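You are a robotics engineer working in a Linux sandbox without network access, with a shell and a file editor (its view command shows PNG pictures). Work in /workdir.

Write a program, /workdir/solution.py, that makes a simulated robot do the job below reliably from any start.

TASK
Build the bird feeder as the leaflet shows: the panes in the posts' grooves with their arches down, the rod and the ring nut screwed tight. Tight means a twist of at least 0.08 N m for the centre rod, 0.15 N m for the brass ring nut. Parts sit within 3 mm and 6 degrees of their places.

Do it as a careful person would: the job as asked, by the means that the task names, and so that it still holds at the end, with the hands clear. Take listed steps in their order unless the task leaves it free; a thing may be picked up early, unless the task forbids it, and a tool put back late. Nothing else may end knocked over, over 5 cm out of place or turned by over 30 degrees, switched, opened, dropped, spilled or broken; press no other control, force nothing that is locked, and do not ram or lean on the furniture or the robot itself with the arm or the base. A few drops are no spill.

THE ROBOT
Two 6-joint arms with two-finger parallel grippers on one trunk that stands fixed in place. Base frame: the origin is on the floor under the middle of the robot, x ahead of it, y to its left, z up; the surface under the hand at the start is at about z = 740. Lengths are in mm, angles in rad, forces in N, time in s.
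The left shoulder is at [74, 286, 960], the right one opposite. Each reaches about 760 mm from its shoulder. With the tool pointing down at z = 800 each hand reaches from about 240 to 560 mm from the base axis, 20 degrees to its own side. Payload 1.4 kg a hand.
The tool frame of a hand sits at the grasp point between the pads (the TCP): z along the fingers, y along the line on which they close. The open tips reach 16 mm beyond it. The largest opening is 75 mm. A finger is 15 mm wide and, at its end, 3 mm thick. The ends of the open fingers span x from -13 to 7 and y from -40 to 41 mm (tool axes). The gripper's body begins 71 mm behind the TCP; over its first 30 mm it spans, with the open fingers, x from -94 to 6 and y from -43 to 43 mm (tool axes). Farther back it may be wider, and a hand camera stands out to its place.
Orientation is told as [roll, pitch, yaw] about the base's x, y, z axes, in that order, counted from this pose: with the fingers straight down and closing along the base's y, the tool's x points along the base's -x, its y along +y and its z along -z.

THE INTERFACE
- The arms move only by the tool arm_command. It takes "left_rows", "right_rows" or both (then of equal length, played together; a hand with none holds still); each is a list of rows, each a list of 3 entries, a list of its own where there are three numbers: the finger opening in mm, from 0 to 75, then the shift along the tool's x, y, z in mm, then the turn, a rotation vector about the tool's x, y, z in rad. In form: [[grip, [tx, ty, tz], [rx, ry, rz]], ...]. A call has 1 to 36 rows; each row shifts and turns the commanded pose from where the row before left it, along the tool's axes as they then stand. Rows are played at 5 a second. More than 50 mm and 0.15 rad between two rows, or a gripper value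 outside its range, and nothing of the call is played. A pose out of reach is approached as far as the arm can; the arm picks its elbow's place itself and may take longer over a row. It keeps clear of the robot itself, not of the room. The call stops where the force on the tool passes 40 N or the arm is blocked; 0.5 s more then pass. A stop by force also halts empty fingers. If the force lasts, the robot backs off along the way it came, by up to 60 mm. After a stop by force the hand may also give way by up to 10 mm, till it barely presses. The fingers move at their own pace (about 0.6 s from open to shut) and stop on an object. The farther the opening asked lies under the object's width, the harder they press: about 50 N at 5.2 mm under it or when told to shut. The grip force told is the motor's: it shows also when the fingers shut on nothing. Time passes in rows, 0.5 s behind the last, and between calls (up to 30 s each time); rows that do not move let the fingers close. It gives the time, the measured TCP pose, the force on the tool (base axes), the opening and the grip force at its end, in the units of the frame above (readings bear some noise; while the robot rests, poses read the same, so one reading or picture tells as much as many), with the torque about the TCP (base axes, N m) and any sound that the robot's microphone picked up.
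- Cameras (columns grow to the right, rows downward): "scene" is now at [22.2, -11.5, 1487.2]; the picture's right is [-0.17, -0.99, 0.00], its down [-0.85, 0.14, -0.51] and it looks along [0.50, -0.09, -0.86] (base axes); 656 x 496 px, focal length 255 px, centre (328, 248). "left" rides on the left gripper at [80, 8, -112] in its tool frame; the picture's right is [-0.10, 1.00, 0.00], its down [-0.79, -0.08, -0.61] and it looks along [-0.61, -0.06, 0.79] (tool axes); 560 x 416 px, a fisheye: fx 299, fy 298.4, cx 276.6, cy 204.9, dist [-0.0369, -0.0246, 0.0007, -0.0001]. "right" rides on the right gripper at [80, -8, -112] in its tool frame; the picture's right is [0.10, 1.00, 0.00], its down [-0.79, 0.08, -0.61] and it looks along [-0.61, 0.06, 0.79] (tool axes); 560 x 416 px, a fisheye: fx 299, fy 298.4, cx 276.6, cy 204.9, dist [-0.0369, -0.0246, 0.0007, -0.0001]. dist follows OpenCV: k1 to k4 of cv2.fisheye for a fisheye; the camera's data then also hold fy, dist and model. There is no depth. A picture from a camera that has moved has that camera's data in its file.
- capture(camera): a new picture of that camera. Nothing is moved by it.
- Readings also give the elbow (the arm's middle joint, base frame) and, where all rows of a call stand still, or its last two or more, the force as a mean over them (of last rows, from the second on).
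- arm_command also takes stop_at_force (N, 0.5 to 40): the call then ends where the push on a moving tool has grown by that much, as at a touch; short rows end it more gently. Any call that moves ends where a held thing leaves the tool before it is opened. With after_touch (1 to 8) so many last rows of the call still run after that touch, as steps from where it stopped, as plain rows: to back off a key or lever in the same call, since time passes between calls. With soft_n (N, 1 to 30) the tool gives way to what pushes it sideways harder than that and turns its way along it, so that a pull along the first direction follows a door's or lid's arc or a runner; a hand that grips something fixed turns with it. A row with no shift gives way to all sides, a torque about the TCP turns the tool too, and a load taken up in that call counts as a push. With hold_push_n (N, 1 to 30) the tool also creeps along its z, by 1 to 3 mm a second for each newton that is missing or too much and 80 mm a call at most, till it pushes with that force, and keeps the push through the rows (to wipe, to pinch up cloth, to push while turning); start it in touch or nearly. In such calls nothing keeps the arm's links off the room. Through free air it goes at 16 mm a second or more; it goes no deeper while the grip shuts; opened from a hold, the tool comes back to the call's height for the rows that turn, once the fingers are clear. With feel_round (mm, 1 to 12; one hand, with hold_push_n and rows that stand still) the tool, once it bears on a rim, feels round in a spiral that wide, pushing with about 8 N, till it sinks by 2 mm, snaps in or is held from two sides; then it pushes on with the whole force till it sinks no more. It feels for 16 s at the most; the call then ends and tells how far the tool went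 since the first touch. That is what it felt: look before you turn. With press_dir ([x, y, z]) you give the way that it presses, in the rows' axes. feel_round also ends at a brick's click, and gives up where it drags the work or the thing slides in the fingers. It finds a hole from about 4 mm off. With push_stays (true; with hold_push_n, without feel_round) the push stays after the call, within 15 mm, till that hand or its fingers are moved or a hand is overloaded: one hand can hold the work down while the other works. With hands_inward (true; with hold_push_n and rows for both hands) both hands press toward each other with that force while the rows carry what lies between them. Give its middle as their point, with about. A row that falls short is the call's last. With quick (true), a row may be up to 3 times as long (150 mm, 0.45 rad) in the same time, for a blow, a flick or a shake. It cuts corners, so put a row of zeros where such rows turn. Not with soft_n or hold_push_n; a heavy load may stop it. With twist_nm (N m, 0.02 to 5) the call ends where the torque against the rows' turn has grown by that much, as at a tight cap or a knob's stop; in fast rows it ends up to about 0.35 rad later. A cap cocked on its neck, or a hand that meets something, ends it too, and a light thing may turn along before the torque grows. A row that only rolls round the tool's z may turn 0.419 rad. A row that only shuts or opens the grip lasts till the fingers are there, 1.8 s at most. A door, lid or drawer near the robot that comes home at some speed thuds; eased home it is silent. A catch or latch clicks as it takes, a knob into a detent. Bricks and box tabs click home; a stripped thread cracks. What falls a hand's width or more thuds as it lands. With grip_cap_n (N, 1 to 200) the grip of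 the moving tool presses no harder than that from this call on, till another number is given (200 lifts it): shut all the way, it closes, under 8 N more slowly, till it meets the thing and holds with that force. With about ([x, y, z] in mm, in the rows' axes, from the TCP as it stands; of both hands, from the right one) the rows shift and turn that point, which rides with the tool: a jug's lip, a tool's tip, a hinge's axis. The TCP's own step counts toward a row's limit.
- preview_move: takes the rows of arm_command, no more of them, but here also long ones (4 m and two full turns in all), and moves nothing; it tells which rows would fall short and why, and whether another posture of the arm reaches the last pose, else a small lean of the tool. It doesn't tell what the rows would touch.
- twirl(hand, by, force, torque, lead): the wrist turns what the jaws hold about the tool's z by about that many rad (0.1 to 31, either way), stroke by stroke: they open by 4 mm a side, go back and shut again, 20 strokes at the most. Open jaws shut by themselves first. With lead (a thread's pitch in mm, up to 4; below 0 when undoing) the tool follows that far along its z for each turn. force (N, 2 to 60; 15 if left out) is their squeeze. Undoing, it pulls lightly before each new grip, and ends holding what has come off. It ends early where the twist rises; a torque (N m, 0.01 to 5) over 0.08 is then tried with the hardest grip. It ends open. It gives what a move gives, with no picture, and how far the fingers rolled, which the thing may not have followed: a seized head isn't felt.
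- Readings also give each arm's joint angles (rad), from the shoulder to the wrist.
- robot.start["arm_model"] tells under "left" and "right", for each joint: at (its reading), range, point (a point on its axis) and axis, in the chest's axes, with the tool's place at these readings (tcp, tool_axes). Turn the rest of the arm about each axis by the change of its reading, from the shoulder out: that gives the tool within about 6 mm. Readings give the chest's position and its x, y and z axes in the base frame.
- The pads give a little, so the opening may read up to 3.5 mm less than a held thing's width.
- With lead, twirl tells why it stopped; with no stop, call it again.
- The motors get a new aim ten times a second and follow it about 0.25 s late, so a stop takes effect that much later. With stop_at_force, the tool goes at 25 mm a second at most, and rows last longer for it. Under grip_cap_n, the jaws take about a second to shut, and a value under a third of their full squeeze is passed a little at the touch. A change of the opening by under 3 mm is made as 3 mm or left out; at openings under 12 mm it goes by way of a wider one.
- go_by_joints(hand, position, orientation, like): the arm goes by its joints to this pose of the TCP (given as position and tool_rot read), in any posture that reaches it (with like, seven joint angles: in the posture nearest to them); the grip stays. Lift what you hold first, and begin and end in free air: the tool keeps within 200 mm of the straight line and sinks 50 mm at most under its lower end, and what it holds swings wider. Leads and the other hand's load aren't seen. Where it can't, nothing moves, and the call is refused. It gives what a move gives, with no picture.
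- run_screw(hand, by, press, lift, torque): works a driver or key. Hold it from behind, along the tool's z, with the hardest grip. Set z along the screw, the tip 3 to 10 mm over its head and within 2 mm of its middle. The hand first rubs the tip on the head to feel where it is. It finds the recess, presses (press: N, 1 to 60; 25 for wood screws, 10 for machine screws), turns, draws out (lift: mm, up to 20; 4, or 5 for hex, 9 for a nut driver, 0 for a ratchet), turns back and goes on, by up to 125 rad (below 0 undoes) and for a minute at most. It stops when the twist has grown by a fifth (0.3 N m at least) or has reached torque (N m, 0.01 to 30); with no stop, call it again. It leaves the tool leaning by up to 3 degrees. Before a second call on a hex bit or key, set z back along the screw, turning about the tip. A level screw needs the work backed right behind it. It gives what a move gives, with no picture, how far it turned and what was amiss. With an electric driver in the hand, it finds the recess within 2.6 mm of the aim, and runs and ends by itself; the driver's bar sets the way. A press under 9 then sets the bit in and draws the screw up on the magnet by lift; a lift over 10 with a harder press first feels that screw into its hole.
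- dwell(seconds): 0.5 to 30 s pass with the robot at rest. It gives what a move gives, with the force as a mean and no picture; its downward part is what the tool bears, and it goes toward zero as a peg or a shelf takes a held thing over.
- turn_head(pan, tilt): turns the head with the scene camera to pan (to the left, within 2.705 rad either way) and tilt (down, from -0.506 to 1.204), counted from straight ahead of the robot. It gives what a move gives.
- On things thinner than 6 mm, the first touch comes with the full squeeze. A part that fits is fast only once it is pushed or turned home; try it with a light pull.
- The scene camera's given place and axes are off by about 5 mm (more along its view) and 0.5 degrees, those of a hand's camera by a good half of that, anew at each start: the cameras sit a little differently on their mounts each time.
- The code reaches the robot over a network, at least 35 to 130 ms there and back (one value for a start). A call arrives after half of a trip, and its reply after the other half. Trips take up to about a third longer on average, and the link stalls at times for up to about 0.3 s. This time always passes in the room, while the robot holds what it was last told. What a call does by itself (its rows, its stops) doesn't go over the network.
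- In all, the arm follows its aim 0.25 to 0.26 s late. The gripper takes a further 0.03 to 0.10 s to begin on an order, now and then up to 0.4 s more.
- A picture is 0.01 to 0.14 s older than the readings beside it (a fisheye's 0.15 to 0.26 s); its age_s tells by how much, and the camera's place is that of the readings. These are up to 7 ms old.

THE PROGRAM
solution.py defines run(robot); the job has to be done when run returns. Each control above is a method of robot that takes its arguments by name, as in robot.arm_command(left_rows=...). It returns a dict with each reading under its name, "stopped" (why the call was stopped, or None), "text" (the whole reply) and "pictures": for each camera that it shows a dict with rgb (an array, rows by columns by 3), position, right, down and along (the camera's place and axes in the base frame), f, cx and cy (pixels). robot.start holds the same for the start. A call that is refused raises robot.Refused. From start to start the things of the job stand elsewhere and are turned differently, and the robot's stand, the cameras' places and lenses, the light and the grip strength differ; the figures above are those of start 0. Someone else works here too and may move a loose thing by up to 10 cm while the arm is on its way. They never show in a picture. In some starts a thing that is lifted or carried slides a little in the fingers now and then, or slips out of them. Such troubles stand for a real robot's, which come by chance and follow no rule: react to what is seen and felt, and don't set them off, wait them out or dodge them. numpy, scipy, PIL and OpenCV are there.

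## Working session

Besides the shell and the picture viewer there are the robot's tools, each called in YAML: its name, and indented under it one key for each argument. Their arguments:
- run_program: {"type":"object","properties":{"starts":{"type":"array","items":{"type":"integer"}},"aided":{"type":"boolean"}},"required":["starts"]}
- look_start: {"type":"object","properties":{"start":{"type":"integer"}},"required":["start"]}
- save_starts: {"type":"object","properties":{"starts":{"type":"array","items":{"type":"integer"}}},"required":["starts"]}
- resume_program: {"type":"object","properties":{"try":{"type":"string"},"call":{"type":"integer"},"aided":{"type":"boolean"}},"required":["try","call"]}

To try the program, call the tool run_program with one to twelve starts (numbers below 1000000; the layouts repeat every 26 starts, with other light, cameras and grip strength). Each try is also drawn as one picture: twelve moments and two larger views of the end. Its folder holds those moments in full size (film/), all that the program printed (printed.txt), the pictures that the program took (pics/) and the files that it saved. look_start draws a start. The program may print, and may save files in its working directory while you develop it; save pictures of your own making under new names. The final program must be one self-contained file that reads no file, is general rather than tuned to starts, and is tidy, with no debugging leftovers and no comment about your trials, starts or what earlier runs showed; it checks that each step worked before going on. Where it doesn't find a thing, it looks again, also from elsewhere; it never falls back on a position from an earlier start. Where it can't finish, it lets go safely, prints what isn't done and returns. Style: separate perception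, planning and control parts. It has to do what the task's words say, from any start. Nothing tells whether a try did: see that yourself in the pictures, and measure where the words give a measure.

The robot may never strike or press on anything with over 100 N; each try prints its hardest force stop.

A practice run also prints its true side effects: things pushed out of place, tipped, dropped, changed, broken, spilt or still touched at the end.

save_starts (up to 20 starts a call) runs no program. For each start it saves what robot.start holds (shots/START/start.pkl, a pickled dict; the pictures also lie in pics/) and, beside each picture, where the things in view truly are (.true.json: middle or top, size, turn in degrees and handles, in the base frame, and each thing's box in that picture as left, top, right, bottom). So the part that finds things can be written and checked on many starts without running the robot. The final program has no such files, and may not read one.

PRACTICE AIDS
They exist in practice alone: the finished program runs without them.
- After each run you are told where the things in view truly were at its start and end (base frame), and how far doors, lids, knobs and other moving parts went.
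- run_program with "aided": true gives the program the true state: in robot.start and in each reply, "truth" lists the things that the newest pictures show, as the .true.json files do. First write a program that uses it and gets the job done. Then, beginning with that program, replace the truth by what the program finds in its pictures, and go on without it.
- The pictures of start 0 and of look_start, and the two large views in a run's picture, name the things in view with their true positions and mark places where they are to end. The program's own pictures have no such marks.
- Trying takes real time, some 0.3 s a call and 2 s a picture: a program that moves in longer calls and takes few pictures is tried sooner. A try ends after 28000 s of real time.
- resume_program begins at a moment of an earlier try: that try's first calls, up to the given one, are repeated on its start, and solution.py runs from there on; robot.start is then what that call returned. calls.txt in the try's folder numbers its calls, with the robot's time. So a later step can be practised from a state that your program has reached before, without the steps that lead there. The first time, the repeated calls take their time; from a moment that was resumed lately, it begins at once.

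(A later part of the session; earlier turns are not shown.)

```bash
cd /workdir; cat src/g_find.py src/e_arm.py
```

```text
# ======================================================================================================================
# Perception: finding things by colour and silhouette
# ======================================================================================================================

# For each colour: the range of hue (degrees), of saturation, and of brightness against the table's.
COLOURS = {"red": (-47, -10, 0.27, 9, -9, 9), "copper": (-52, -20, 0.35, 9, -9, 9), "wood": (-71, -47, 0.22, 9, -9, 9),
           "yellow": (-100, -70, 0.5, 9, -9, 9), "brass": (-105, -66, 0.25, 9, -9, 9),
           "green": (-178, -120, 0.17, 9, -9, 0.1), "glass": (-195, -110, 0.12, 9, 0.08, 9),
           "blue": (-240, -205, 0.36, 9, -9, 0), "table": (-245, -195, 0.13, 0.33, -0.8, 0.3),
           "steel": (-270, 90, 0, 0.11, -0.6, 9), "paper": (-270, 90, 0, 0.14, 0.15, 9)}


class Ground:
    """A view laid out on the table's plane, in square cells: which of them are in sight, and their colours."""

    def __init__(self, view, low, high, cell, robot):
        self.low, self.cell, self.eye = np.asarray(low, float), cell, view.eye()
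        x, y = np.meshgrid(np.arange(low[0], high[0], cell), np.arange(low[1], high[1], cell))
        self.points = np.stack([x, y, np.full_like(x, TABLE)], -1)
        pixels = view.project(self.points)
        self.seen = view.inside(pixels, 2)
        coarse = self.points[::3, ::3]
        hidden = np.zeros(coarse.shape[:2], np.uint8)
        for node in robot:
            back = inv(node.world())
            swell = 15.0 if node.name == "arm" else 0.5 + 0.012 * norm(carry(back, self.eye))
            eye, points = carry(back, self.eye), carry(back, coarse.reshape(-1, 3))
            if in_front(node.shape, eye, points):
                hidden |= node.shape.hides(eye, points, swell).reshape(hidden.shape)
        hidden = cv2.dilate(np.kron(hidden, np.ones((3, 3), np.uint8)), np.ones((3, 3), np.uint8))
        self.seen &= hidden[:x.shape[0], :x.shape[1]] == 0
        r, g, b = np.moveaxis(np.log(view.sample(pixels) + 8), -1, 0)
        tones, usual = np.stack([r - g, b - g, g], -1), vec(-0.17, 0.13, 5.0)
        table = self.seen & (np.abs(tones - usual) < (0.13, 0.11, 0.4)).all(-1)
        if table.sum() > 0.1 * self.seen.sum() + 50:
            tones += usual - np.median(tones[table], 0)
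        self.hue = (np.degrees(np.arctan2(tones[..., 1], tones[..., 0])) + 270) % 360 - 270
        self.saturation, self.light = np.hypot(tones[..., 0], tones[..., 1]), tones[..., 2] - usual[2]

    def mask(self, colour):
        mask = self.seen.copy()
        for values, (low, high) in zip((self.hue, self.saturation, self.light), np.reshape(COLOURS[colour], (3, 2))):
            mask &= (values >= low) & (values <= high)
        return mask.astype(np.uint8)

    def _outlines(self, shape, t):
        """The convex outlines, in cells, that a shape's solids cover."""
        outlines = []
        for _, corners, _ in shape.solids:
            sight = carry(t, corners) - self.eye
            cast = self.eye[:2] + sight[:, :2] * (TABLE - self.eye[2]) / np.minimum(sight[:, 2:], -20)
            outlines.append(cv2.convexHull(((cast - self.low) / self.cell).astype(np.float32))[:, 0])
        return outlines

    @staticmethod
    def _paint(outlines, origin, size):
        image = np.zeros(size[::-1], np.uint8)
        for outline in outlines:
            cv2.fillConvexPoly(image, np.rint(8 * (outline - origin)).astype(np.int32), 1, cv2.LINE_8, 3)
        return image

    def cover(self, node, margin=3.0):
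        """Takes the cells out of sight that a known thing covers; on wood, what has a vivid colour still shows."""
        covered = self._paint(self._outlines(node.shape, node.world()), 0, self.seen.shape[::-1])
        covered = cv2.dilate(covered, disc(margin / self.cell)) > 0
        if node.shape.colour == "wood":
            covered &= (self.mask("green") | self.mask("blue")) == 0
        self.seen &= ~covered

    def match(self, mask, shape, t, reach):
        """The best overlap of a shape's silhouette with a mask, within reach of pose t: (score, pose)."""
        outlines = self._outlines(shape, t)
        ring = max(2, round(5 / self.cell))
        origin = np.floor(np.vstack(outlines).min(0)).astype(int) - ring
        size = np.ceil(np.vstack(outlines).max(0)).astype(int) + ring + 1 - origin
        if size.max() > 400:
            return 0.0, t
        inner = self._paint(outlines, origin, tuple(size))
        border = cv2.dilate(inner, disc(ring)) - inner
        reach = np.ceil(np.divide(reach, self.cell)).astype(int) * np.ones(2, int)
        move = np.c_[np.eye(2), reach - origin]
        colour, seen = (cv2.warpAffine(image, move, tuple(size + 2 * reach), flags=cv2.INTER_NEAREST)
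                        for image in (mask, self.seen.view(np.uint8)))
        hit, spill, shown = (cv2.matchTemplate(image, kernel, cv2.TM_CCORR)
                             for image, kernel in ((colour, inner), (colour, border), (seen, inner)))
        score = hit / (0.6 * shown + 0.4 * inner.sum() + spill)
        row, column = np.unravel_index(score.argmax(), score.shape)
        return float(score.max()), shift(*(vec(column, row) - reach) * self.cell, 0) @ t

    def locate(self, shape, rests):
        """The poses at which a shape best explains the patches of its colour: [(score, pose)], the best first.

        Each rest is a pose of the shape over the table's origin, and the turn after which it looks the same.
        """
        mask = self.mask(shape.colour)
        count, labels, boxes, _ = cv2.connectedComponentsWithStats(cv2.dilate(mask, disc(6 / self.cell)))
        least = 0.15 * ConvexHull(carry(rests[0][0], shape.solids[0][1])[:, :2]).volume / self.cell ** 2
        found = []
        for label in np.flatnonzero(np.bincount(labels[mask > 0], minlength=count) > max(least, 6)):
            middle = np.r_[self.low + (boxes[label, :2] + boxes[label, 2:4] / 2) * self.cell, TABLE]
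            reach = boxes[label, 2:4] * self.cell / 2
            for rest, period in rests:
                height = carry(rest, shape.middle)[2]
                spot = middle + (self.eye - middle) * height / (self.eye[2] - TABLE) - carry(rest, shape.middle)
                pivot = spot + carry(rest, shape.middle)
                yaws = np.arange(0, period, 0.2) if period else [0]
                score, t = max((self.match(mask, shape, spun(pose(spot) @ rest, pivot, yaw), reach) for yaw in yaws),
                               key=first)
                for yaws in ((-0.07, 0, 0.07), (-0.025, 0, 0.025)):
                    score, t = max((self.match(mask, shape, spun(t, carry(t, shape.middle), yaw), 12)
                                    for yaw in (yaws if period else [0])), key=first)
                found.append((score * (1 if rest is rests[0][0] else 0.85), t))
        return sorted(found, key=first, reverse=True)

    def table_sides(self):
        """Between which values of y the table lies."""
        band = (self.points[0, :, 0] > 200) & (self.points[0, :, 0] < 650)
        share = self.mask("table")[:, band].sum(1) / (self.seen[:, band].sum(1) + 10)
        on = np.flatnonzero(cv2.blur(share[:, None], (1, 5))[:, 0] > 0.3)
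        return self.points[on[[0, -1]], 0, 1] if len(on) else self.points[[0, -1], 0, 1]

    def leaflet(self, sides):
        """The ends of the lower edge of the sheet that stands on the table, if there is one."""
        x, y = self.points[..., 0], self.points[..., 1]
        paper = self.mask("paper") & (x > 450) & (x < 900) & (y > sides[0] + 20) & (y < sides[1] - 20)
        paper = cv2.morphologyEx(paper, cv2.MORPH_CLOSE, disc(10 / self.cell))
        paper = cv2.morphologyEx(paper, cv2.MORPH_OPEN, disc(10 / self.cell))
        _, labels, boxes, _ = cv2.connectedComponentsWithStats(paper)
        if len(boxes) < 2 or boxes[1:, 4].max() * self.cell ** 2 < 8000:
            return None
        sheet = self.points[labels == 1 + boxes[1:, 4].argmax()]
        foot = sheet[sheet[:, 0] < sheet[:, 0].min() + 60]
        return foot[:, 0].min(), foot[:, 1].min(), foot[:, 1].max()


def disc(radius):
    return cv2.getStructuringElement(cv2.MORPH_ELLIPSE, (2 * round(radius) + 1,) * 2)


def first(pair):
    return pair[0]


def mark_bounds(world, ground):
    """Notes the table's sides, and as zones to keep out of: the neighbouring tables and the leaflet."""
    world.sides = ground.table_sides()
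    boxes = [((300, world.sides[0] - 30, TABLE), (1200, -1500, 950)), ((300, world.sides[1] + 30, TABLE), (1200, 1500, 950))]
    leaflet = ground.leaflet(world.sides)
    if leaflet:
        boxes.append(((leaflet[0] - 5, leaflet[1] - 10, TABLE), (leaflet[0] + 200, leaflet[2] + 10, 1060)))
    world.zones = [Node(pose(), None, zone_shape(*box), "zone") for box in boxes]


def unexplained(world, view, middle, reach, cell, sought=None):
    """The part of the table round a point that a view shows, without what is known to be there."""
    low, high = np.maximum(middle[:2] - reach, (150, -900)), np.minimum(middle[:2] + reach, (900, 1000))
    ground = Ground(view, low, high, cell, [node for node in world.blinds() if node not in world.things])
    if world.sides is None:
        mark_bounds(world, ground)
    x, y = ground.points[..., 0], ground.points[..., 1]
    ground.seen &= (y > world.sides[0] - 40) & (y < world.sides[1] - 8)
    for zone in world.zones[2:]:
        ground.seen &= (x < zone.shape.low[0] + 5) | (y < zone.shape.low[1])
    for thing in world.things:
        if sought is None or not thing.hangs_on(sought):
            ground.cover(thing, 6)
    return ground


def candidates(world, ground, kind):
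    """Where a thing of some kind may be, by its silhouette: [(score, pose, holder or None)], the best first."""
    if kind in (POST_RACK, PANE_RACK):
        part, _, places = STOCK[kind]
        found = [(score, t, None) for score, t in ground.locate(joined_shape(part.shape, places), [(pose(), PI)])]
    else:
        found = [(score, t, None) for score, t in ground.locate(kind.shape, kind.rests)]
    if kind is PERCH:
        for block, slot in itertools.product(world.of_kind(PERCH_BLOCK), PERCH_SLOTS):
            found.append((ground.match(ground.mask("green"), kind.shape, block.world() @ slot, 8)[0] + 0.1, slot, block))

    def refutals(t, holder):
        middle = carry(Node(t, holder).world(), kind.shape.middle)
        return sum(other is kind and norm(middle - where) < 25 for other, where in world.refuted)

    found = [(score - 0.25 * refutals(t, holder), t, holder) for score, t, holder in found]
    return sorted((each for each in found if each[0] > 0.3), key=first, reverse=True)


def niches(world, thing):
    """The free places near a thing, in holders or on the base, that are made for its kind: [(pose, holder)]."""
    places = [(seat, world.base) for seat in SEATS.get(thing.kind, ()) if world.of_kind(BASE)]
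    places += [(t, holder) for holder in world.of_kind(*STOCK) if STOCK[holder.kind][0] is thing.kind
               for t in STOCK[holder.kind][2]]
    taken = [other.world()[:3, 3] for other in world.of_kind(thing.kind) if other is not thing]
    return [(t, holder) for t, holder in places for at in [(holder.world() @ t)[:3, 3]]
            if norm((at - thing.middle())[:2]) < 90 and all(norm(at - other) > 15 for other in taken)]


def put(world, thing, t, holder, spread):
    """Takes a thing to be at a candidate's place."""
    if holder:
        world.stand(thing, holder, t, STOCK[holder.kind][1] if holder.kind in STOCK else thing.kind.entry)
    else:
        world.lay(thing, t, spread, 0.01 + 4 / max(thing.shape.radius, 20))


WANTED = {POST_RACK: 1, PANE_RACK: 1, BASE: 1, PERCH_BLOCK: 1, FRAME: 1, ROD_BLOCK: 1, ROOF: 1, CONE: 1, PERCH: 4,
          CUP: 2, WASHER: 1, NUT: 1, ROD: 1, POST: 4, PANE: 4}


def missing(world):
    """The kinds of which too few are known; what comes in a holder counts only once that is known."""
    awaited = [STOCK[holder][0] for holder in STOCK if not world.of_kind(holder)]
    return [kind for kind, count in WANTED.items() if len(world.of_kind(kind)) < count and kind not in awaited]


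def survey(world, view, middle, reach, cell):
    """Adds the missing things that a view shows round a point."""
    ground = unexplained(world, view, middle, reach, cell)
    for kind in missing(world):
        while kind in missing(world):
            found = candidates(world, ground, kind)
            if not found:
                break
            _, t, holder = found[0]
            if kind in STOCK:
                t = flat(*t[:3, 3], wrap(yaw_of(t), 2 * PI / kind.folds))
            added = [Thing(kind, t)]
            put(world, added[0], t, holder, 4 * cell)
            if kind in STOCK:
                part, depth, places = STOCK[kind]
                for place in places:
                    added.append(Thing(part, place))
                    world.stand(added[-1], added[0], place, depth)
            world.things += added
            if kind.shape.radius > 70:
                world.measure(view, added[0])
            for thing in added:
                ground.cover(thing, 8)


def rediscover(world, view, thing):
    """Looks for a thing round where it was thought to be; tells whether it was found, and takes in where."""
    was, trials = thing.middle(), []
    ground = unexplained(world, view, was, 130 + thing.shape.radius, 1.5 + thing.shape.radius / 150, thing)
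    others = [node for node in world.blinds() if not node.hangs_on(thing)]
    for score, t, holder in candidates(world, ground, thing.kind)[:4] + [(0.6, *niche) for niche in niches(world, thing)]:
        t = min(t @ thing.kind.spins, key=lambda each: norm(offset(thing.t, each)[3:]))
        double = Node(t, holder, thing.shape)
        belief = Belief(double, np.diag(vec(4, 4, 4, 0.05, 0.05, 0.05) ** 2))
        share = fit(view, double, belief, others + [double], (7, 5, 3, 2)).share()
        if share > 0.45:
            trials.append((score + share - norm(carry(double.world(), thing.shape.middle) - was) / 500, t, double))
    if not trials:
        return False
    _, t, double = max(trials, key=first)
    if thing.parent is double.parent and world.try_fit(view, thing, start=double.t).surprise < 12:
        if world.measure(view, thing, 0.45, start=double.t):
            return True
    put(world, thing, t, double.parent, 20.0)
    return world.measure(view, thing, 0.45, start=double.t)


# ======================================================================================================================
# Perception: the arms, and the joint estimate of their errors and of the things' places
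# ======================================================================================================================

class Arm:
    """An arm as a chain of nodes. Its readings follow the nominal chain, its true pose the calibrated one."""

    OFFSET, RISE, UPPER, FORE, WRIST, TOOL = 20.0, 41.0, 264.0, vec(-60, 0, 245), 74.0, vec(43.9, 0, 166.4)
    STIFFNESS = vec(80, 80, 80, 11, 10, 10)
    MOST_BEND = 2.7

    def __init__(self, name, start):
        model = start["arm_model"][name]
        self.name, self.side = name, 1 if name == "left" else -1
        self.real = [i for i, (low, high) in enumerate(model["range"]) if high > low]
        self.low, self.high = np.array(model["range"])[self.real].T
        self.high[2] = self.MOST_BEND
        self.foot = np.add(model["point"][0], start["chest position"])
        self.axes = np.array([-self.side * Z, Y, Y, Y, -self.side * X, Y])
        flange = turn(X * self.side * PI / 2) @ pose(self.TOOL)
        self.nominal = [pose(self.foot), shift(self.OFFSET, 0, self.RISE), pose(Z * self.UPPER), pose(self.FORE),
                        pose(Z * self.WRIST), pose(), flange]
        limbs = {1: limb_shape(((0, 0, 0), (0, 0, self.UPPER + 20), 42)),
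                 2: limb_shape(((-55, 0, -10), self.FORE, 36)),
                 3: limb_shape(((0, -36, 0), (0, 36, 0), 32), ((-92, 0, self.WRIST), (-30, 0, self.WRIST), 30),
                               ((-30, 0, 0), (-55, 0, 50), 26))}
        self.links, self.joints, parent = [], [], None
        for i in range(6):
            self.links.append(Node(self.nominal[i], parent))
            parent = Node(pose(), self.links[-1], limbs.get(i), "arm")
            self.joints.append(parent)
        self.tool = Node(flange, parent, gripper_shape(), "gripper")
        self.fingers = [Node(pose(), self.tool, finger_shape(side), "finger") for side in (1, -1)]
        self.case = Node(pose(), self.tool, camera_shape(self.side), "camera")
        self.body = [self.joints[i] for i in limbs] + [self.tool, self.case] + self.fingers
        self.q, self.gap, self.held, self.pinch = np.zeros(6), 0.0, None, 0.0
        self.read(start)
        self.camera = Node(inv(self.reading) @ camera_pose(start["pictures"][name]), self.tool)

    def read(self, reply):
        """Takes in the readings; the joint angles come in coarse steps, and the tool's pose refines them."""
        q = np.array(reply[self.name + "_joint angles"])[self.real]
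        t, jacobian = self.forward(q, nominal=True), self.jacobian(q)
        told = Rotation.from_euler("xyz", reply[self.name + "_tool_rot"]).as_matrix() @ TOOL_DOWN
        misfit = np.r_[reply[self.name + "_position"] - t[:3, 3], rotvec(told @ t[:3, :3].T)]
        weighted = jacobian.T * vec(1e-4, 1e-4, 1e-4, 1, 1, 1)
        self.q = q + np.linalg.solve(weighted @ jacobian + np.eye(6), weighted @ misfit)
        self.gap = float(reply[self.name + "_finger_gap"])
        self.reading = self.forward(self.q, nominal=True)
        for joint, axis, angle in zip(self.joints, self.axes, self.q):
            joint.t = turn(axis * angle)
        for finger, side in zip(self.fingers, (1, -1)):
            finger.t = shift(0, side * self.gap / 2, 0)

    def frames(self, q, nominal=False):
        """The six joints' frames and the tool's, for any array of postures."""
        q = np.asarray(q, float)
        links = self.nominal if nominal else [node.t for node in self.links + [self.tool]]
        frames, t = [], np.eye(4)
        for i, axis in enumerate(self.axes):
            k = np.zeros((4, 4))
            k[:3, :3] = cross(axis, np.eye(3)).T
            angle = q[..., i, None, None]
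            t = t @ links[i] @ (np.eye(4) + np.sin(angle) * k + (1 - np.cos(angle)) * (k @ k))
            frames.append(t)
        return frames + [t @ links[6]]

    def forward(self, q, nominal=False):
        return self.frames(q, nominal)[6]

    def jacobian(self, q):
        """How the TCP shifts and the tool turns, in the base's axes, for each joint."""
        frames = self.frames(q)
        axes = np.array([t[:3, :3] @ axis for t, axis in zip(frames, self.axes)])
        return np.vstack([cross(axes, frames[6][:3, 3] - np.array(frames)[:6, :3, 3]).T, axes.T])

    def _solve(self, t):
        """The nominal chain's postures for an array of tool poses; out of reach, the elbow is straight."""
        wrist = t[..., :3, 3] - t[..., :3, :3] @ self.TOOL - self.foot
        yaw = np.arctan2(wrist[..., 1], wrist[..., 0])
        c, s = np.cos(yaw)[..., None], np.sin(yaw)[..., None]
        ahead, aside, up = c * t[..., 0, :3] + s * t[..., 1, :3], c * t[..., 1, :3] - s * t[..., 0, :3], t[..., 2, :3]
        swing = np.arccos(np.clip(-self.side * aside[..., 2], -1, 1))
        pitch = (np.arctan2(ahead[..., 2], up[..., 2]) + PI / 2) % (2 * PI) - PI / 2
        c, s = np.cos(pitch), np.sin(pitch)
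        roll = np.arctan2(-(ahead[..., 0] * s + up[..., 0] * c) * np.cos(swing)
                          - self.side * aside[..., 0] * np.sin(swing), ahead[..., 0] * c - up[..., 0] * s)
        u = np.hypot(wrist[..., 0], wrist[..., 1]) - self.OFFSET - self.WRIST * s
        v = wrist[..., 2] - self.RISE - self.WRIST * c
        fore = norm(self.FORE)
        bend = np.arccos(np.clip((u * u + v * v - self.UPPER ** 2 - fore ** 2) / (2 * self.UPPER * fore), -1, 1))
        shoulder = np.arctan2(u, v) - np.arctan2(fore * np.sin(bend), self.UPPER + fore * np.cos(bend))
        elbow = bend + math.atan2(-self.FORE[0], self.FORE[2])
        return np.stack([-self.side * yaw, shoulder, elbow, pitch - shoulder - elbow, swing, roll], -1)

    def inverse(self, t, rounds=4):
        """The postures that truly bring the tool to an array of poses, and how far each keeps from the limits."""
        t = np.asarray(t, float)
        aim = t
        for _ in range(rounds):
            q = self._solve(aim)
            error = inv_all(self.forward(q)) @ t
            aim = self.forward(q, nominal=True) @ error
        q = self._solve(aim)
        return q, self.room(q)

    def room(self, q):
        """How far postures keep from the joints' limits and from a straight elbow."""
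        straight = math.atan2(-self.FORE[0], self.FORE[2]) + 0.15
        return np.minimum(np.minimum(q - self.low, self.high - q).min(-1), (q[..., 2] - straight) / 2)


class Estimate:
    """The covariance of the errors of all uncertain nodes: links, camera mounts and things."""

    def __init__(self):
        self.slots, self.covariance = {}, np.zeros((0, 0))

    def doubt(self, node, spread, afresh=False, axes=None):
        """Adds uncertainty to a node: a spread along and round its own axes, or those of a pose in its frame."""
        if node not in self.slots:
            self.slots[node] = slice(len(self.covariance), len(self.covariance) + 6)
            self.covariance = np.pad(self.covariance, (0, 6))
        slot = self.slots[node]
        if afresh:
            self.covariance[slot] = self.covariance[:, slot] = 0
        root = (np.eye(6) if axes is None else adjoint(axes)) * spread
        self.covariance[slot, slot] += root @ root.T

    def fade(self, node, mean, keep, spread):
        """Lets a node's error, which is drawn anew from place to place, relax toward its mean."""
        slot = self.slots[node]
        node.t = between(mean, node.t, keep)
        self.covariance[slot] *= keep
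        self.covariance[:, slot] *= keep
        self.doubt(node, np.multiply(spread, math.sqrt(1 - keep ** 2)))

    def _columns(self, node, reference):
        """How the errors move a node, in its own axes, as seen from a reference (None for the room)."""
        back, columns = inv(node.world()), np.zeros((6, len(self.covariance)))
        for sign, link in ((1, node), (-1, reference)):
            while link is not None:
                if link in self.slots:
                    columns[:, self.slots[link]] += sign * adjoint(back @ link.world())
                link = link.parent
        return columns

    def spread(self, node, reference=None):
        columns = self._columns(node, reference)
        return columns @ self.covariance @ columns.T

    def learn(self, node, reference, before, change, after):
        """Takes in that a node's pose, seen from a reference, went from a covariance to another by some change."""
        goal = relative(node, reference) @ step(change)
        columns = self._columns(node, reference)
        gain = self.covariance @ columns.T @ np.linalg.inv(before)
        errors = gain @ change
        goal = goal @ step(columns @ errors - change)
        for _ in range(2):
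            for each, slot in self.slots.items():
                each.t = each.t @ step(errors[slot])
            errors = gain @ offset(relative(node, reference), goal)
        self.covariance -= gain @ (before - after) @ gain.T
        self.covariance = (self.covariance + self.covariance.T) / 2

    def tell(self, node, reference, t, spread):
        """Takes in that a node has pose t in a reference's frame, with a spread along and round its own axes."""
        before = self.spread(node, reference) + 1e-9 * np.eye(6)
        gain = before @ np.linalg.inv(before + np.diag(np.square(spread)))
        self.learn(node, reference, before, gain @ offset(relative(node, reference), t), before - gain @ before)

    def rehang(self, node, parent):
        """Hangs a node on another parent, where it is now."""
        slot, columns = self.slots[node], self._columns(node, parent)
        rows = columns @ self.covariance
        self.covariance[slot], self.covariance[:, slot] = rows, rows.T
        self.covariance[slot, slot] = rows @ columns.T
        node.t, node.parent = relative(node, parent), parent
```

```bash
cd /workdir; cat src/i_route.py src/k_site.py src/m_drive.py
```

```text
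# ======================================================================================================================
# Planning: clearance, routes and places to look from
# ======================================================================================================================

class Trouble(Exception):
    """Something did not go as planned; the step has to be thought out anew."""


class Room:
    """The obstacles as they stand at one moment, over the table."""

    FAR = 25.0

    def __init__(self, nodes):
        self.nodes = nodes
        self.backs = inv_all(np.array([node.world() for node in nodes]))
        self.lows = np.array([node.shape.low for node in nodes])[:, None]
        self.highs = np.array([node.shape.high for node in nodes])[:, None]

    def gaps(self, shape, poses):
        """How far a shape keeps from the obstacles at each of some poses, up to FAR."""
        middles = poses[:, :3, :3] @ shape.middle + poses[:, :3, 3]
        local = middles @ self.backs[:, :3, :3].transpose(0, 2, 1) + self.backs[:, None, :3, 3]
        near = np.linalg.norm(local - np.clip(local, self.lows, self.highs), axis=-1) < shape.radius + self.FAR
        least, beads = np.full(len(poses), self.FAR), shape.beads
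        for m in np.flatnonzero(near.any(1)):
            rows = np.flatnonzero(near[m] & (least > -3))
            t = self.backs[m] @ poses[rows]
            points = beads[:, :3] @ t[:, :3, :3].transpose(0, 2, 1) + t[:, None, :3, 3]
            reach = self.FAR + beads[:, 3].max()
            row, bead = np.nonzero(((points > self.lows[m] - reach) & (points < self.highs[m] + reach)).all(-1))
            if len(row):
                np.minimum.at(least, rows[row], self.nodes[m].shape.distance(points[row, bead]) - beads[bead, 3])
        return least

    def gaps_over_table(self, shape, poses):
        heights = (poses[:, 2, :3] @ shape.corners.T).min(1) + poses[:, 2, 3] - TABLE
        return np.minimum(heights - 1, self.gaps(shape, poses))

    def clearance(self, arm, postures, gap, load=None):
        """How far an arm keeps from everything in each posture; load is a held shape and its pose in the tool."""
        frames = arm.frames(postures)
        tool = frames[6]
        hand = hand_parts(arm, tool, gap) + ([(load[0], tool @ load[1])] if load else [])
        limbs = [(arm.joints[i].shape, frames[i]) for i in (1, 2, 3)]
        least = np.min([self.gaps_over_table(shape, poses) for shape, poses in hand + limbs], 0)
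        upper_arm, back = Room([Node(pose(), None, arm.joints[1].shape)]), inv_all(frames[1])
        return np.min([least] + [upper_arm.gaps(shape, back @ poses) for shape, poses in hand], 0)


def hand_parts(arm, tools, gap):
    """The shapes of a hand and their poses, for an array of tool poses and one opening or one for each."""
    parts = [(arm.tool.shape, tools), (arm.case.shape, tools)]
    for finger, side in zip(arm.fingers, (1, -1)):
        poses = tools.copy()
        poses[:, :3, 3] += side * np.reshape(gap, (-1, 1)) / 2 * tools[:, :3, 1]
        parts.append((finger.shape, poses))
    return parts


def room_for(world, arm, without=()):
    """What an arm has to keep clear of."""
    nodes = world.solids() + world.zones
    return Room([n for n in nodes if not n.hangs_on(arm.links[0]) and not any(n is other for other in without)])


def load_of(arm):
    return arm.held and (arm.held.shape, arm.held.t)


def travel(a, b):
    """A measure, in mm, of the way between postures."""
    return np.linalg.norm((a - b) * (380, 380, 380, 300, 300, 280), axis=-1)


def folded(arm, heading):
    """A posture with the hand drawn in, high up and pointing down."""
    return vec(-arm.side * heading, 0.0, 1.55, 1.35, PI / 2, 0.0)


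def via_postures(arm, ends, rng):
    """Postures that may lead round obstacles between two others."""
    postures = []
    for q in ends:
        t = arm.forward(q)
        inward = unit((arm.foot - t[:3, 3]) * (1, 1, 0))
        ways = [Z, Z + 0.8 * inward, -t[:3, 2], inward + 0.3 * Z]
        poses = moved_by(t, [way * length for way in ways for length in (35, 90, 170)])
        raised, room = arm.inverse(poses, 2)
        postures += list(raised[room > 0.02]) + [folded(arm, -arm.side * q[0])]
        postures += [q - vec(0, back, 0, 0, 0, 0) for back in (0.2, 0.45)]
    blend = ends[0] + rng.uniform(-0.1, 1.1, (24, 1)) * (ends[1] - ends[0])
    postures += list(blend + rng.normal((0, -0.35, 0, 0, 0, 0), (0.2, 0.2, 0.3, 0.3, 0.25, 0.4), (24, 6)))
    postures = np.array(postures)
    return postures[arm.room(postures) > 0.02]


def way_out(room, arm, q, gap, load):
    """A short, straight path from a posture to where there is more room, and the clearance along it."""
    t, paths = arm.forward(q), []
    for way in (Z, -t[:3, 2], Z + 0.6 * unit((arm.foot - t[:3, 3]) * (1, 1, 0))):
        postures = np.vstack([q, arm.inverse(moved_by(t, np.outer(np.arange(8, 130, 8), unit(way))), 3)[0]])
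        clear, smooth = room.clearance(arm, postures, gap, load), np.r_[True, travel(postures[1:], postures[:-1]) < 60]
        good = smooth & (clear > min(clear[0] - 1.5, 8)) & (arm.room(postures) >= min(arm.room(q), 0.02))
        worth = np.where(np.logical_and.accumulate(good), np.minimum(clear, 19) - 0.15 * np.arange(len(clear)), -np.inf)
        paths.append((worth.max(), postures[:worth.argmax() + 1], clear[:worth.argmax() + 1]))
    return max(paths, key=first)[1:]


def plan_route(room, arm, start, goal, gap, load):
    """A clear route from one posture to another: legs, each a dense path of postures and the clearance along it."""

    def leg(a, b, margin, ends):
        postures = np.linspace(a, b, int(travel(a, b) / 14) + 2)
        clear = room.clearance(arm, postures, gap, load)
        needed = np.minimum(margin, np.min([at - 1.5 + 0.008 * margin * travel(postures, q) for q, at in ends], 0))
        return (postures, clear) if (clear >= needed).all() else None

    direct = leg(start, goal, 18, zip((start, goal), room.clearance(arm, np.array([start, goal]), gap, load)))
    if direct:
        return [direct]
    out, back = (way_out(room, arm, q, gap, load) for q in (start, goal))
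    ends = [(postures[-1], clear[-1]) for postures, clear in (out, back)]
    for seed, margin in enumerate((18, 10, 4, 2)):
        vias = via_postures(arm, [q for q, _ in ends], np.random.default_rng(seed))
        nodes = np.vstack([q for q, _ in ends] + [vias[room.clearance(arm, vias, gap, load) > margin / 2]])
        costs, legs = travel(nodes[:, None], nodes) + 100, {}
        while len(legs) < 60 + 30 * seed:
            total, before = dijkstra(costs, indices=1, return_predecessors=True)
            if total[0] > 1e5:
                break
            chain = [0]
            while chain[-1] != 1:
                chain.append(before[chain[-1]])
            for a, b in zip(chain, chain[1:]):
                if (a, b) not in legs:
                    legs[a, b] = leg(nodes[a], nodes[b], margin, ends)
                if legs[a, b] is None:
                    costs[a, b] = costs[b, a] = 1e6
                    break
            else:
                route = [out] + [legs[pair] for pair in zip(chain, chain[1:])] + [(back[0][::-1], back[1][::-1])]
                return [each for each in route if len(each[0]) > 1]
    raise Trouble("no clear way for the %s arm" % arm.name)


def paced(arm, postures, top):
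    """The postures, a row apart, that run along a dense path from rest to rest, at up to top mm a row."""
    tools = arm.forward(postures, nominal=True)
    turns = np.linalg.norm(np.diff(tools[:, :3, :3], axis=0), axis=(1, 2)) / math.sqrt(2)
    way = np.r_[0, np.cumsum(np.maximum(np.linalg.norm(np.diff(tools[:, :3, 3], axis=0), axis=1), 330 * turns) + 1e-6)]
    s = np.linspace(0, way[-1], 200)
    top = np.interp(s, way, np.broadcast_to(top, way.shape))
    speed = np.sqrt((top[None] ** 2 + 30 * np.abs(s[:, None] - s)).min(1))
    speed = np.minimum(speed, np.sqrt(30 * np.minimum(s, way[-1] - s) + 25))
    time = np.r_[0, np.cumsum(np.diff(s) * 2 / (speed[1:] + speed[:-1]))]
    at = np.interp(np.linspace(0, time[-1], math.ceil(time[-1]) + 1)[1:], time, s)
    return np.stack([np.interp(at, way, column) for column in postures.T], 1)


def straight(arm, a, b):
    """The dense path of postures that takes the tool straight from pose a to pose b."""
    way = offset(a, b)
    count = int(max(norm(way[:3]) / 8, norm(way[3:]) / 0.04)) + 2
    postures, room = arm.inverse([a @ step(way * share) for share in np.linspace(0, 1, count)])
    if room[1:].min() < -0.01:
        raise Trouble("out of the %s arm's reach" % arm.name)
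    return postures


def first_clear(order, check, batch=24, most=400):
    """The first of some candidates, given by their indices, that passes a check made in batches; or None."""
    for begin in range(0, min(len(order), most), batch):
        chosen = order[begin:begin + batch]
        passed = check(chosen)
        if passed.any():
            return chosen[passed.argmax()]
    return None


def plan_look(world, arm, point, distance, rng, wish=None, ignoring=(), also=()):
    """A posture from which the hand's camera sees a point, ignoring some things that may hide it.

    wish gives the cost of postures and lines of sight; also lists further nodes to keep clear of.
    """
    count = 1000
    heading = math.atan2(*(point - arm.foot)[1::-1])
    yaws, leans, rolls = rng.uniform((-1.7, -0.35, -0.7), (1.7, 1.0, 0.7), (count, 3)).T
    turns = Rotation.from_euler("ZYX", np.c_[heading + yaws, -leans, rolls]).as_matrix() @ TOOL_DOWN
    sight = turns @ arm.camera.t[:3, :3] @ unit(vec(0, -0.3, 1))
    distances = distance * (1 + rng.uniform(0, 1, (count, 1)) ** 2)
    eyes = point - sight * distances
    tools = np.tile(pose(), (count, 1, 1))
    tools[:, :3, :3], tools[:, :3, 3] = turns, eyes - turns @ arm.camera.t[:3, 3]
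    postures, room = arm.inverse(tools, 2)
    cost = distances[:, 0] / distance + (wish(postures, sight) if wish else travel(postures, arm.q) / 800 + sight[:, 2])
    space = room_for(world, arm)
    blinds = [node for node in space.nodes if node.name != "zone" and not any(node is other for other in ignoring)]
    space = Room(space.nodes + list(also))

    def check(chosen):
        clear = space.clearance(arm, postures[chosen], 75, load_of(arm)) > 20
        for node in blinds:
            back = inv(node.world())
            near = carry(back, point + (eyes[chosen] - point) * 0.1)
            if in_front(node.shape, carry(back, point), carry(back, eyes[chosen])):
                clear &= [not node.shape.hides(a, b[None])[0] for a, b in zip(near, carry(back, eyes[chosen]))]
        return clear

    order = np.flatnonzero(room > 0.08)
    best = first_clear(order[np.argsort(cost[order])], check)
    if best is None:
        raise Trouble("no place to look from for the %s arm" % arm.name)
    return postures[best]


# ======================================================================================================================
# Planning: the place to build at
# ======================================================================================================================

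def fixed_room(world):
    holders = world.of_kind(PERCH_BLOCK, *STOCK)
    return Room([thing for thing in world.things if any(map(thing.hangs_on, holders))] + world.zones + [world.plate])


def plan_site(world):
    """Where both arms reach all of the feeder: square to the robot, and as near to its middle as the holders allow."""
    quarters = round(yaw_of(world.base.t) / (PI / 2))
    sites = np.array([flat(336 if quarters % 2 else 322, y, TABLE, quarters * PI / 2) for y in range(0, 250, 5)])
    return sites[np.argmax(fixed_room(world).gaps(BASE.shape, sites) > 11)]


def sliding(a, b):
    """The poses that the base goes through from a to b."""
    way = offset(a, b)
    return np.array([between(a, b, share) for share in np.linspace(0, 1, int(norm(way[:3]) / 10 + abs(way[5]) * 15) + 2)])


def plan_slide(world, site):
    """The poses that the base goes through to a site, past the holders."""
    start, room, ways = world.base.t, fixed_room(world), []
    least = min(8, room.gaps(BASE.shape, start[None])[0] - 2)
    (x0, y0), (x1, y1) = start[:2, 3], site[:2, 3]
    for x, y, turned in itertools.product(np.linspace(x0, x1, 4), (y0, (y0 + y1) / 2, *(max(y0, y1) + vec(15, 35, 60))),
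                                          (0.3, 1.0)):
        via = flat(x, y, TABLE, yaw_of(start) + turned * wrap(yaw_of(site) - yaw_of(start)))
        ways.append(np.vstack([sliding(start, via), sliding(via, site)[1:]]))
    for way in [sliding(start, site)] + sorted(ways, key=len):
        if room.gaps(BASE.shape, way).min() > least:
            return way
    raise Trouble("no way for the base past the holders")


def swept_room(way):
    """The space that the base needs on its way and at its end."""
    around = zone_shape((-145, -115, 0), (145, 115, RIM))
    return Room([Node(t, None, BASE.shape) for t in way[::3]] + [Node(way[-1], None, around)])


def in_the_way(world, way):
    room, fixed = swept_room(way), fixed_room(world).nodes
    loose = [thing for thing in world.things if not thing.hangs_on(world.base) and thing not in fixed]
    return [thing for thing in loose if room.gaps(thing.shape, thing.world()[None])[0] < 12]


def plan_drag(world, way):
    """The hold on the base's rim that takes it farthest along a way, and through how many of its poses."""
    room, best = still_room(world, [world.base]), []
    grasps = all_grasps(BASE).reshape(-1, 4, 4)
    widths, along = np.tile(BASE.widths, 2), unit(way[-1, :3, 3] - way[0, :3, 3])
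    lever = np.abs(cross((way[0] @ grasps)[:, :3, 3] - way[0, :3, 3], along)[:, 2])
    for arm in world.arms:
        costs = np.array([grasp_costs(arm, room, BASE, t, grasps, widths + TAKE_GAP, 0) for t in way[::2]])
        costs = np.maximum.accumulate(costs, 0)
        total = costs + np.tile(BASE.costs, 2) + lever / 60 + 6 * np.linspace(1, 0, len(costs))[:, None]
        if len(costs) > 1:
            total[0] = np.inf
        reached, i = cheapest(total)
        count = len(way) if reached == len(costs) - 1 else 2 * reached + 1
        best.append((total[reached, i], Hold(arm, grasps[i], widths[i]), count))
    if not np.isfinite(min(best, key=first)[0]):
        raise Trouble("no hold on the base")
    return min(best, key=first)[1:]


# ======================================================================================================================
# Control: playing paths as rows
# ======================================================================================================================

class Driver:
    """Moves the arms along paths of postures and keeps track of what they were last told."""

    DRAG = vec(3, 5, 2.4, 2.2, 1.5, 1) / 1000

    def __init__(self, robot, world):
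        self.robot, self.world = robot, world
        self.aims = {arm: arm.q.copy() for arm in world.arms}
        self.grips = {arm: 75.0 for arm in world.arms}
        self.reply = robot.start

    def _rows(self, arm, postures):
        rows, before = [], self.aims[arm]
        for q in postures:
            for count in itertools.count(1):
                stops = np.linspace(before, q, count + 1)
                tools = arm.forward(stops, nominal=True)
                ways = np.array([offset(a, b) for a, b in zip(tools, tools[1:])])
                if (np.linalg.norm(ways.reshape(-1, 2, 3), axis=2) < (49.5, 0.149)).all():
                    break
            rows += [(stop, [self.grips[arm], way[:3].tolist(), way[3:].tolist()]) for stop, way in zip(stops[1:], ways)]
            before = q
        return rows

    def play(self, arm, postures, **options):
        """Plays postures, one to a row; raises Trouble if the arm was stopped or could not follow."""
        rows = self._rows(arm, postures)
        for begin in range(0, len(rows), 36):
            stops, part = zip(*rows[begin:begin + 36])
            try:
                load, self.reply = arm.held, self.robot.arm_command(**{arm.name + "_rows": list(part)}, **options)
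            except self.robot.Refused as refusal:
                raise Trouble("a move was refused: %s" % refusal) from refusal
            self.world.read(self.reply)
            self.aims[arm] = stops[-1]
            short = re.search("out of reach|would meet[^.\n]*", self.reply["text"])
            cause = self.reply["stopped"] or (short and short.group()) or (load is not arm.held and "it lost its load")
            if cause:
                self.aims[arm] = arm.q.copy()
                raise Trouble("the %s arm stopped: %s" % (arm.name, cause))

    def _finish(self, arm, postures):
        """Plays a path through free air and comes to rest; what the arm then lags beyond its friction is an offset."""
        lead = self._led(arm, postures, 1.0)[-1] - postures[-1]
        self.play(arm, np.vstack([postures, postures[-1], postures[-1]]))
        self.aims[arm] = arm.q + np.clip(self.aims[arm] - arm.q, lead - 0.6 * self.DRAG, lead + 0.6 * self.DRAG)

    def go(self, arm, goal, without=()):
        """Goes to a posture by a clear route."""
        room = room_for(self.world, arm, without)
        gap = arm.gap if arm.held else max(arm.gap, self.grips[arm])
        legs = plan_route(room, arm, self.aims[arm], goal, gap, load_of(arm))
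        rows = [paced(arm, postures, np.clip(10 + 2.2 * clear, 12, 46)) for postures, clear in legs]
        self._finish(arm, np.vstack(rows))

    def _led(self, arm, postures, gain=6.0):
        """Postures to ask for so that the joints, which lag by their friction, go through the given ones."""
        steps = np.diff(np.vstack([arm.q, postures]), axis=0)
        lead, led = np.clip(self.aims[arm] - arm.q, -self.DRAG, self.DRAG), []
        for q, change in zip(postures, steps):
            lead = np.clip(lead + gain * change, -self.DRAG, self.DRAG)
            led.append(q + lead)
        return np.array(led)

    def follow(self, arm, postures, top, push=None, **options):
        """Goes along a dense path of postures, pushing with some force on what is in the way."""
        rows = self._led(arm, paced(arm, postures, top))
        if push is not None:
            rows += [arm.jacobian(q).T @ np.r_[push / 1000, 0, 0, 0] / arm.STIFFNESS for q in rows]
        self.play(arm, np.vstack([rows, rows[-1]]), **options)

    def glide(self, arm, goal, top=20.0, push=None):
        """Takes the tool straight to a pose."""
        self.follow(arm, straight(arm, arm.tool.world(), goal), top, push)

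    def glide_freely(self, arm, goal, top=20.0):
        """Glides through free air; by as much as the arm misses the pose, this move and later ones are put right."""
        for _ in range(2):
            postures = straight(arm, arm.tool.world(), goal)
            self.follow(arm, postures, top)
            self.aims[arm] = self.aims[arm] + 0.7 * (arm.q - postures[-1])
            if norm((arm.tool.world() - goal)[:3, 3]) < 4:
                return

    def sink(self, arm, tools, wind_up=0.0):
        """Goes through tool poses, one to a row, with each joint led the way it turns as the tool sinks.

        wind_up, one for each row, first sets the joints back, so that all come to the end from that side.
        """
        postures, margins = arm.inverse(tools)
        if margins.min() < -0.01:
            raise Trouble("out of the %s arm's reach" % arm.name)
        sense = np.where(np.linalg.solve(arm.jacobian(postures[-1]), np.r_[-Z, 0, 0, 0]) < -1e-4, -1, 1)
        rows = postures + sense * (self.DRAG - np.reshape(wind_up, (-1, 1)) * (self.DRAG + 0.008))
        self.play(arm, np.vstack([rows, rows[-1]]))

    def grip(self, arm, opening, force=200.0):
        self.grips[arm] = float(np.clip(opening, 0, 75))
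        self.play(arm, [self.aims[arm]], grip_cap_n=force)

    def twist(self, arm):
        """The torque that works against a hand that turns clockwise, as seen from above."""
        return self.reply[arm.name + "_moment"][2]

    def turn_head(self, pan, tilt):
        self.world.read(self.robot.turn_head(pan=pan, tilt=tilt))

    def look(self, name):
        return self.world.view(name, self.robot.capture(camera=name)["pictures"][name])
```

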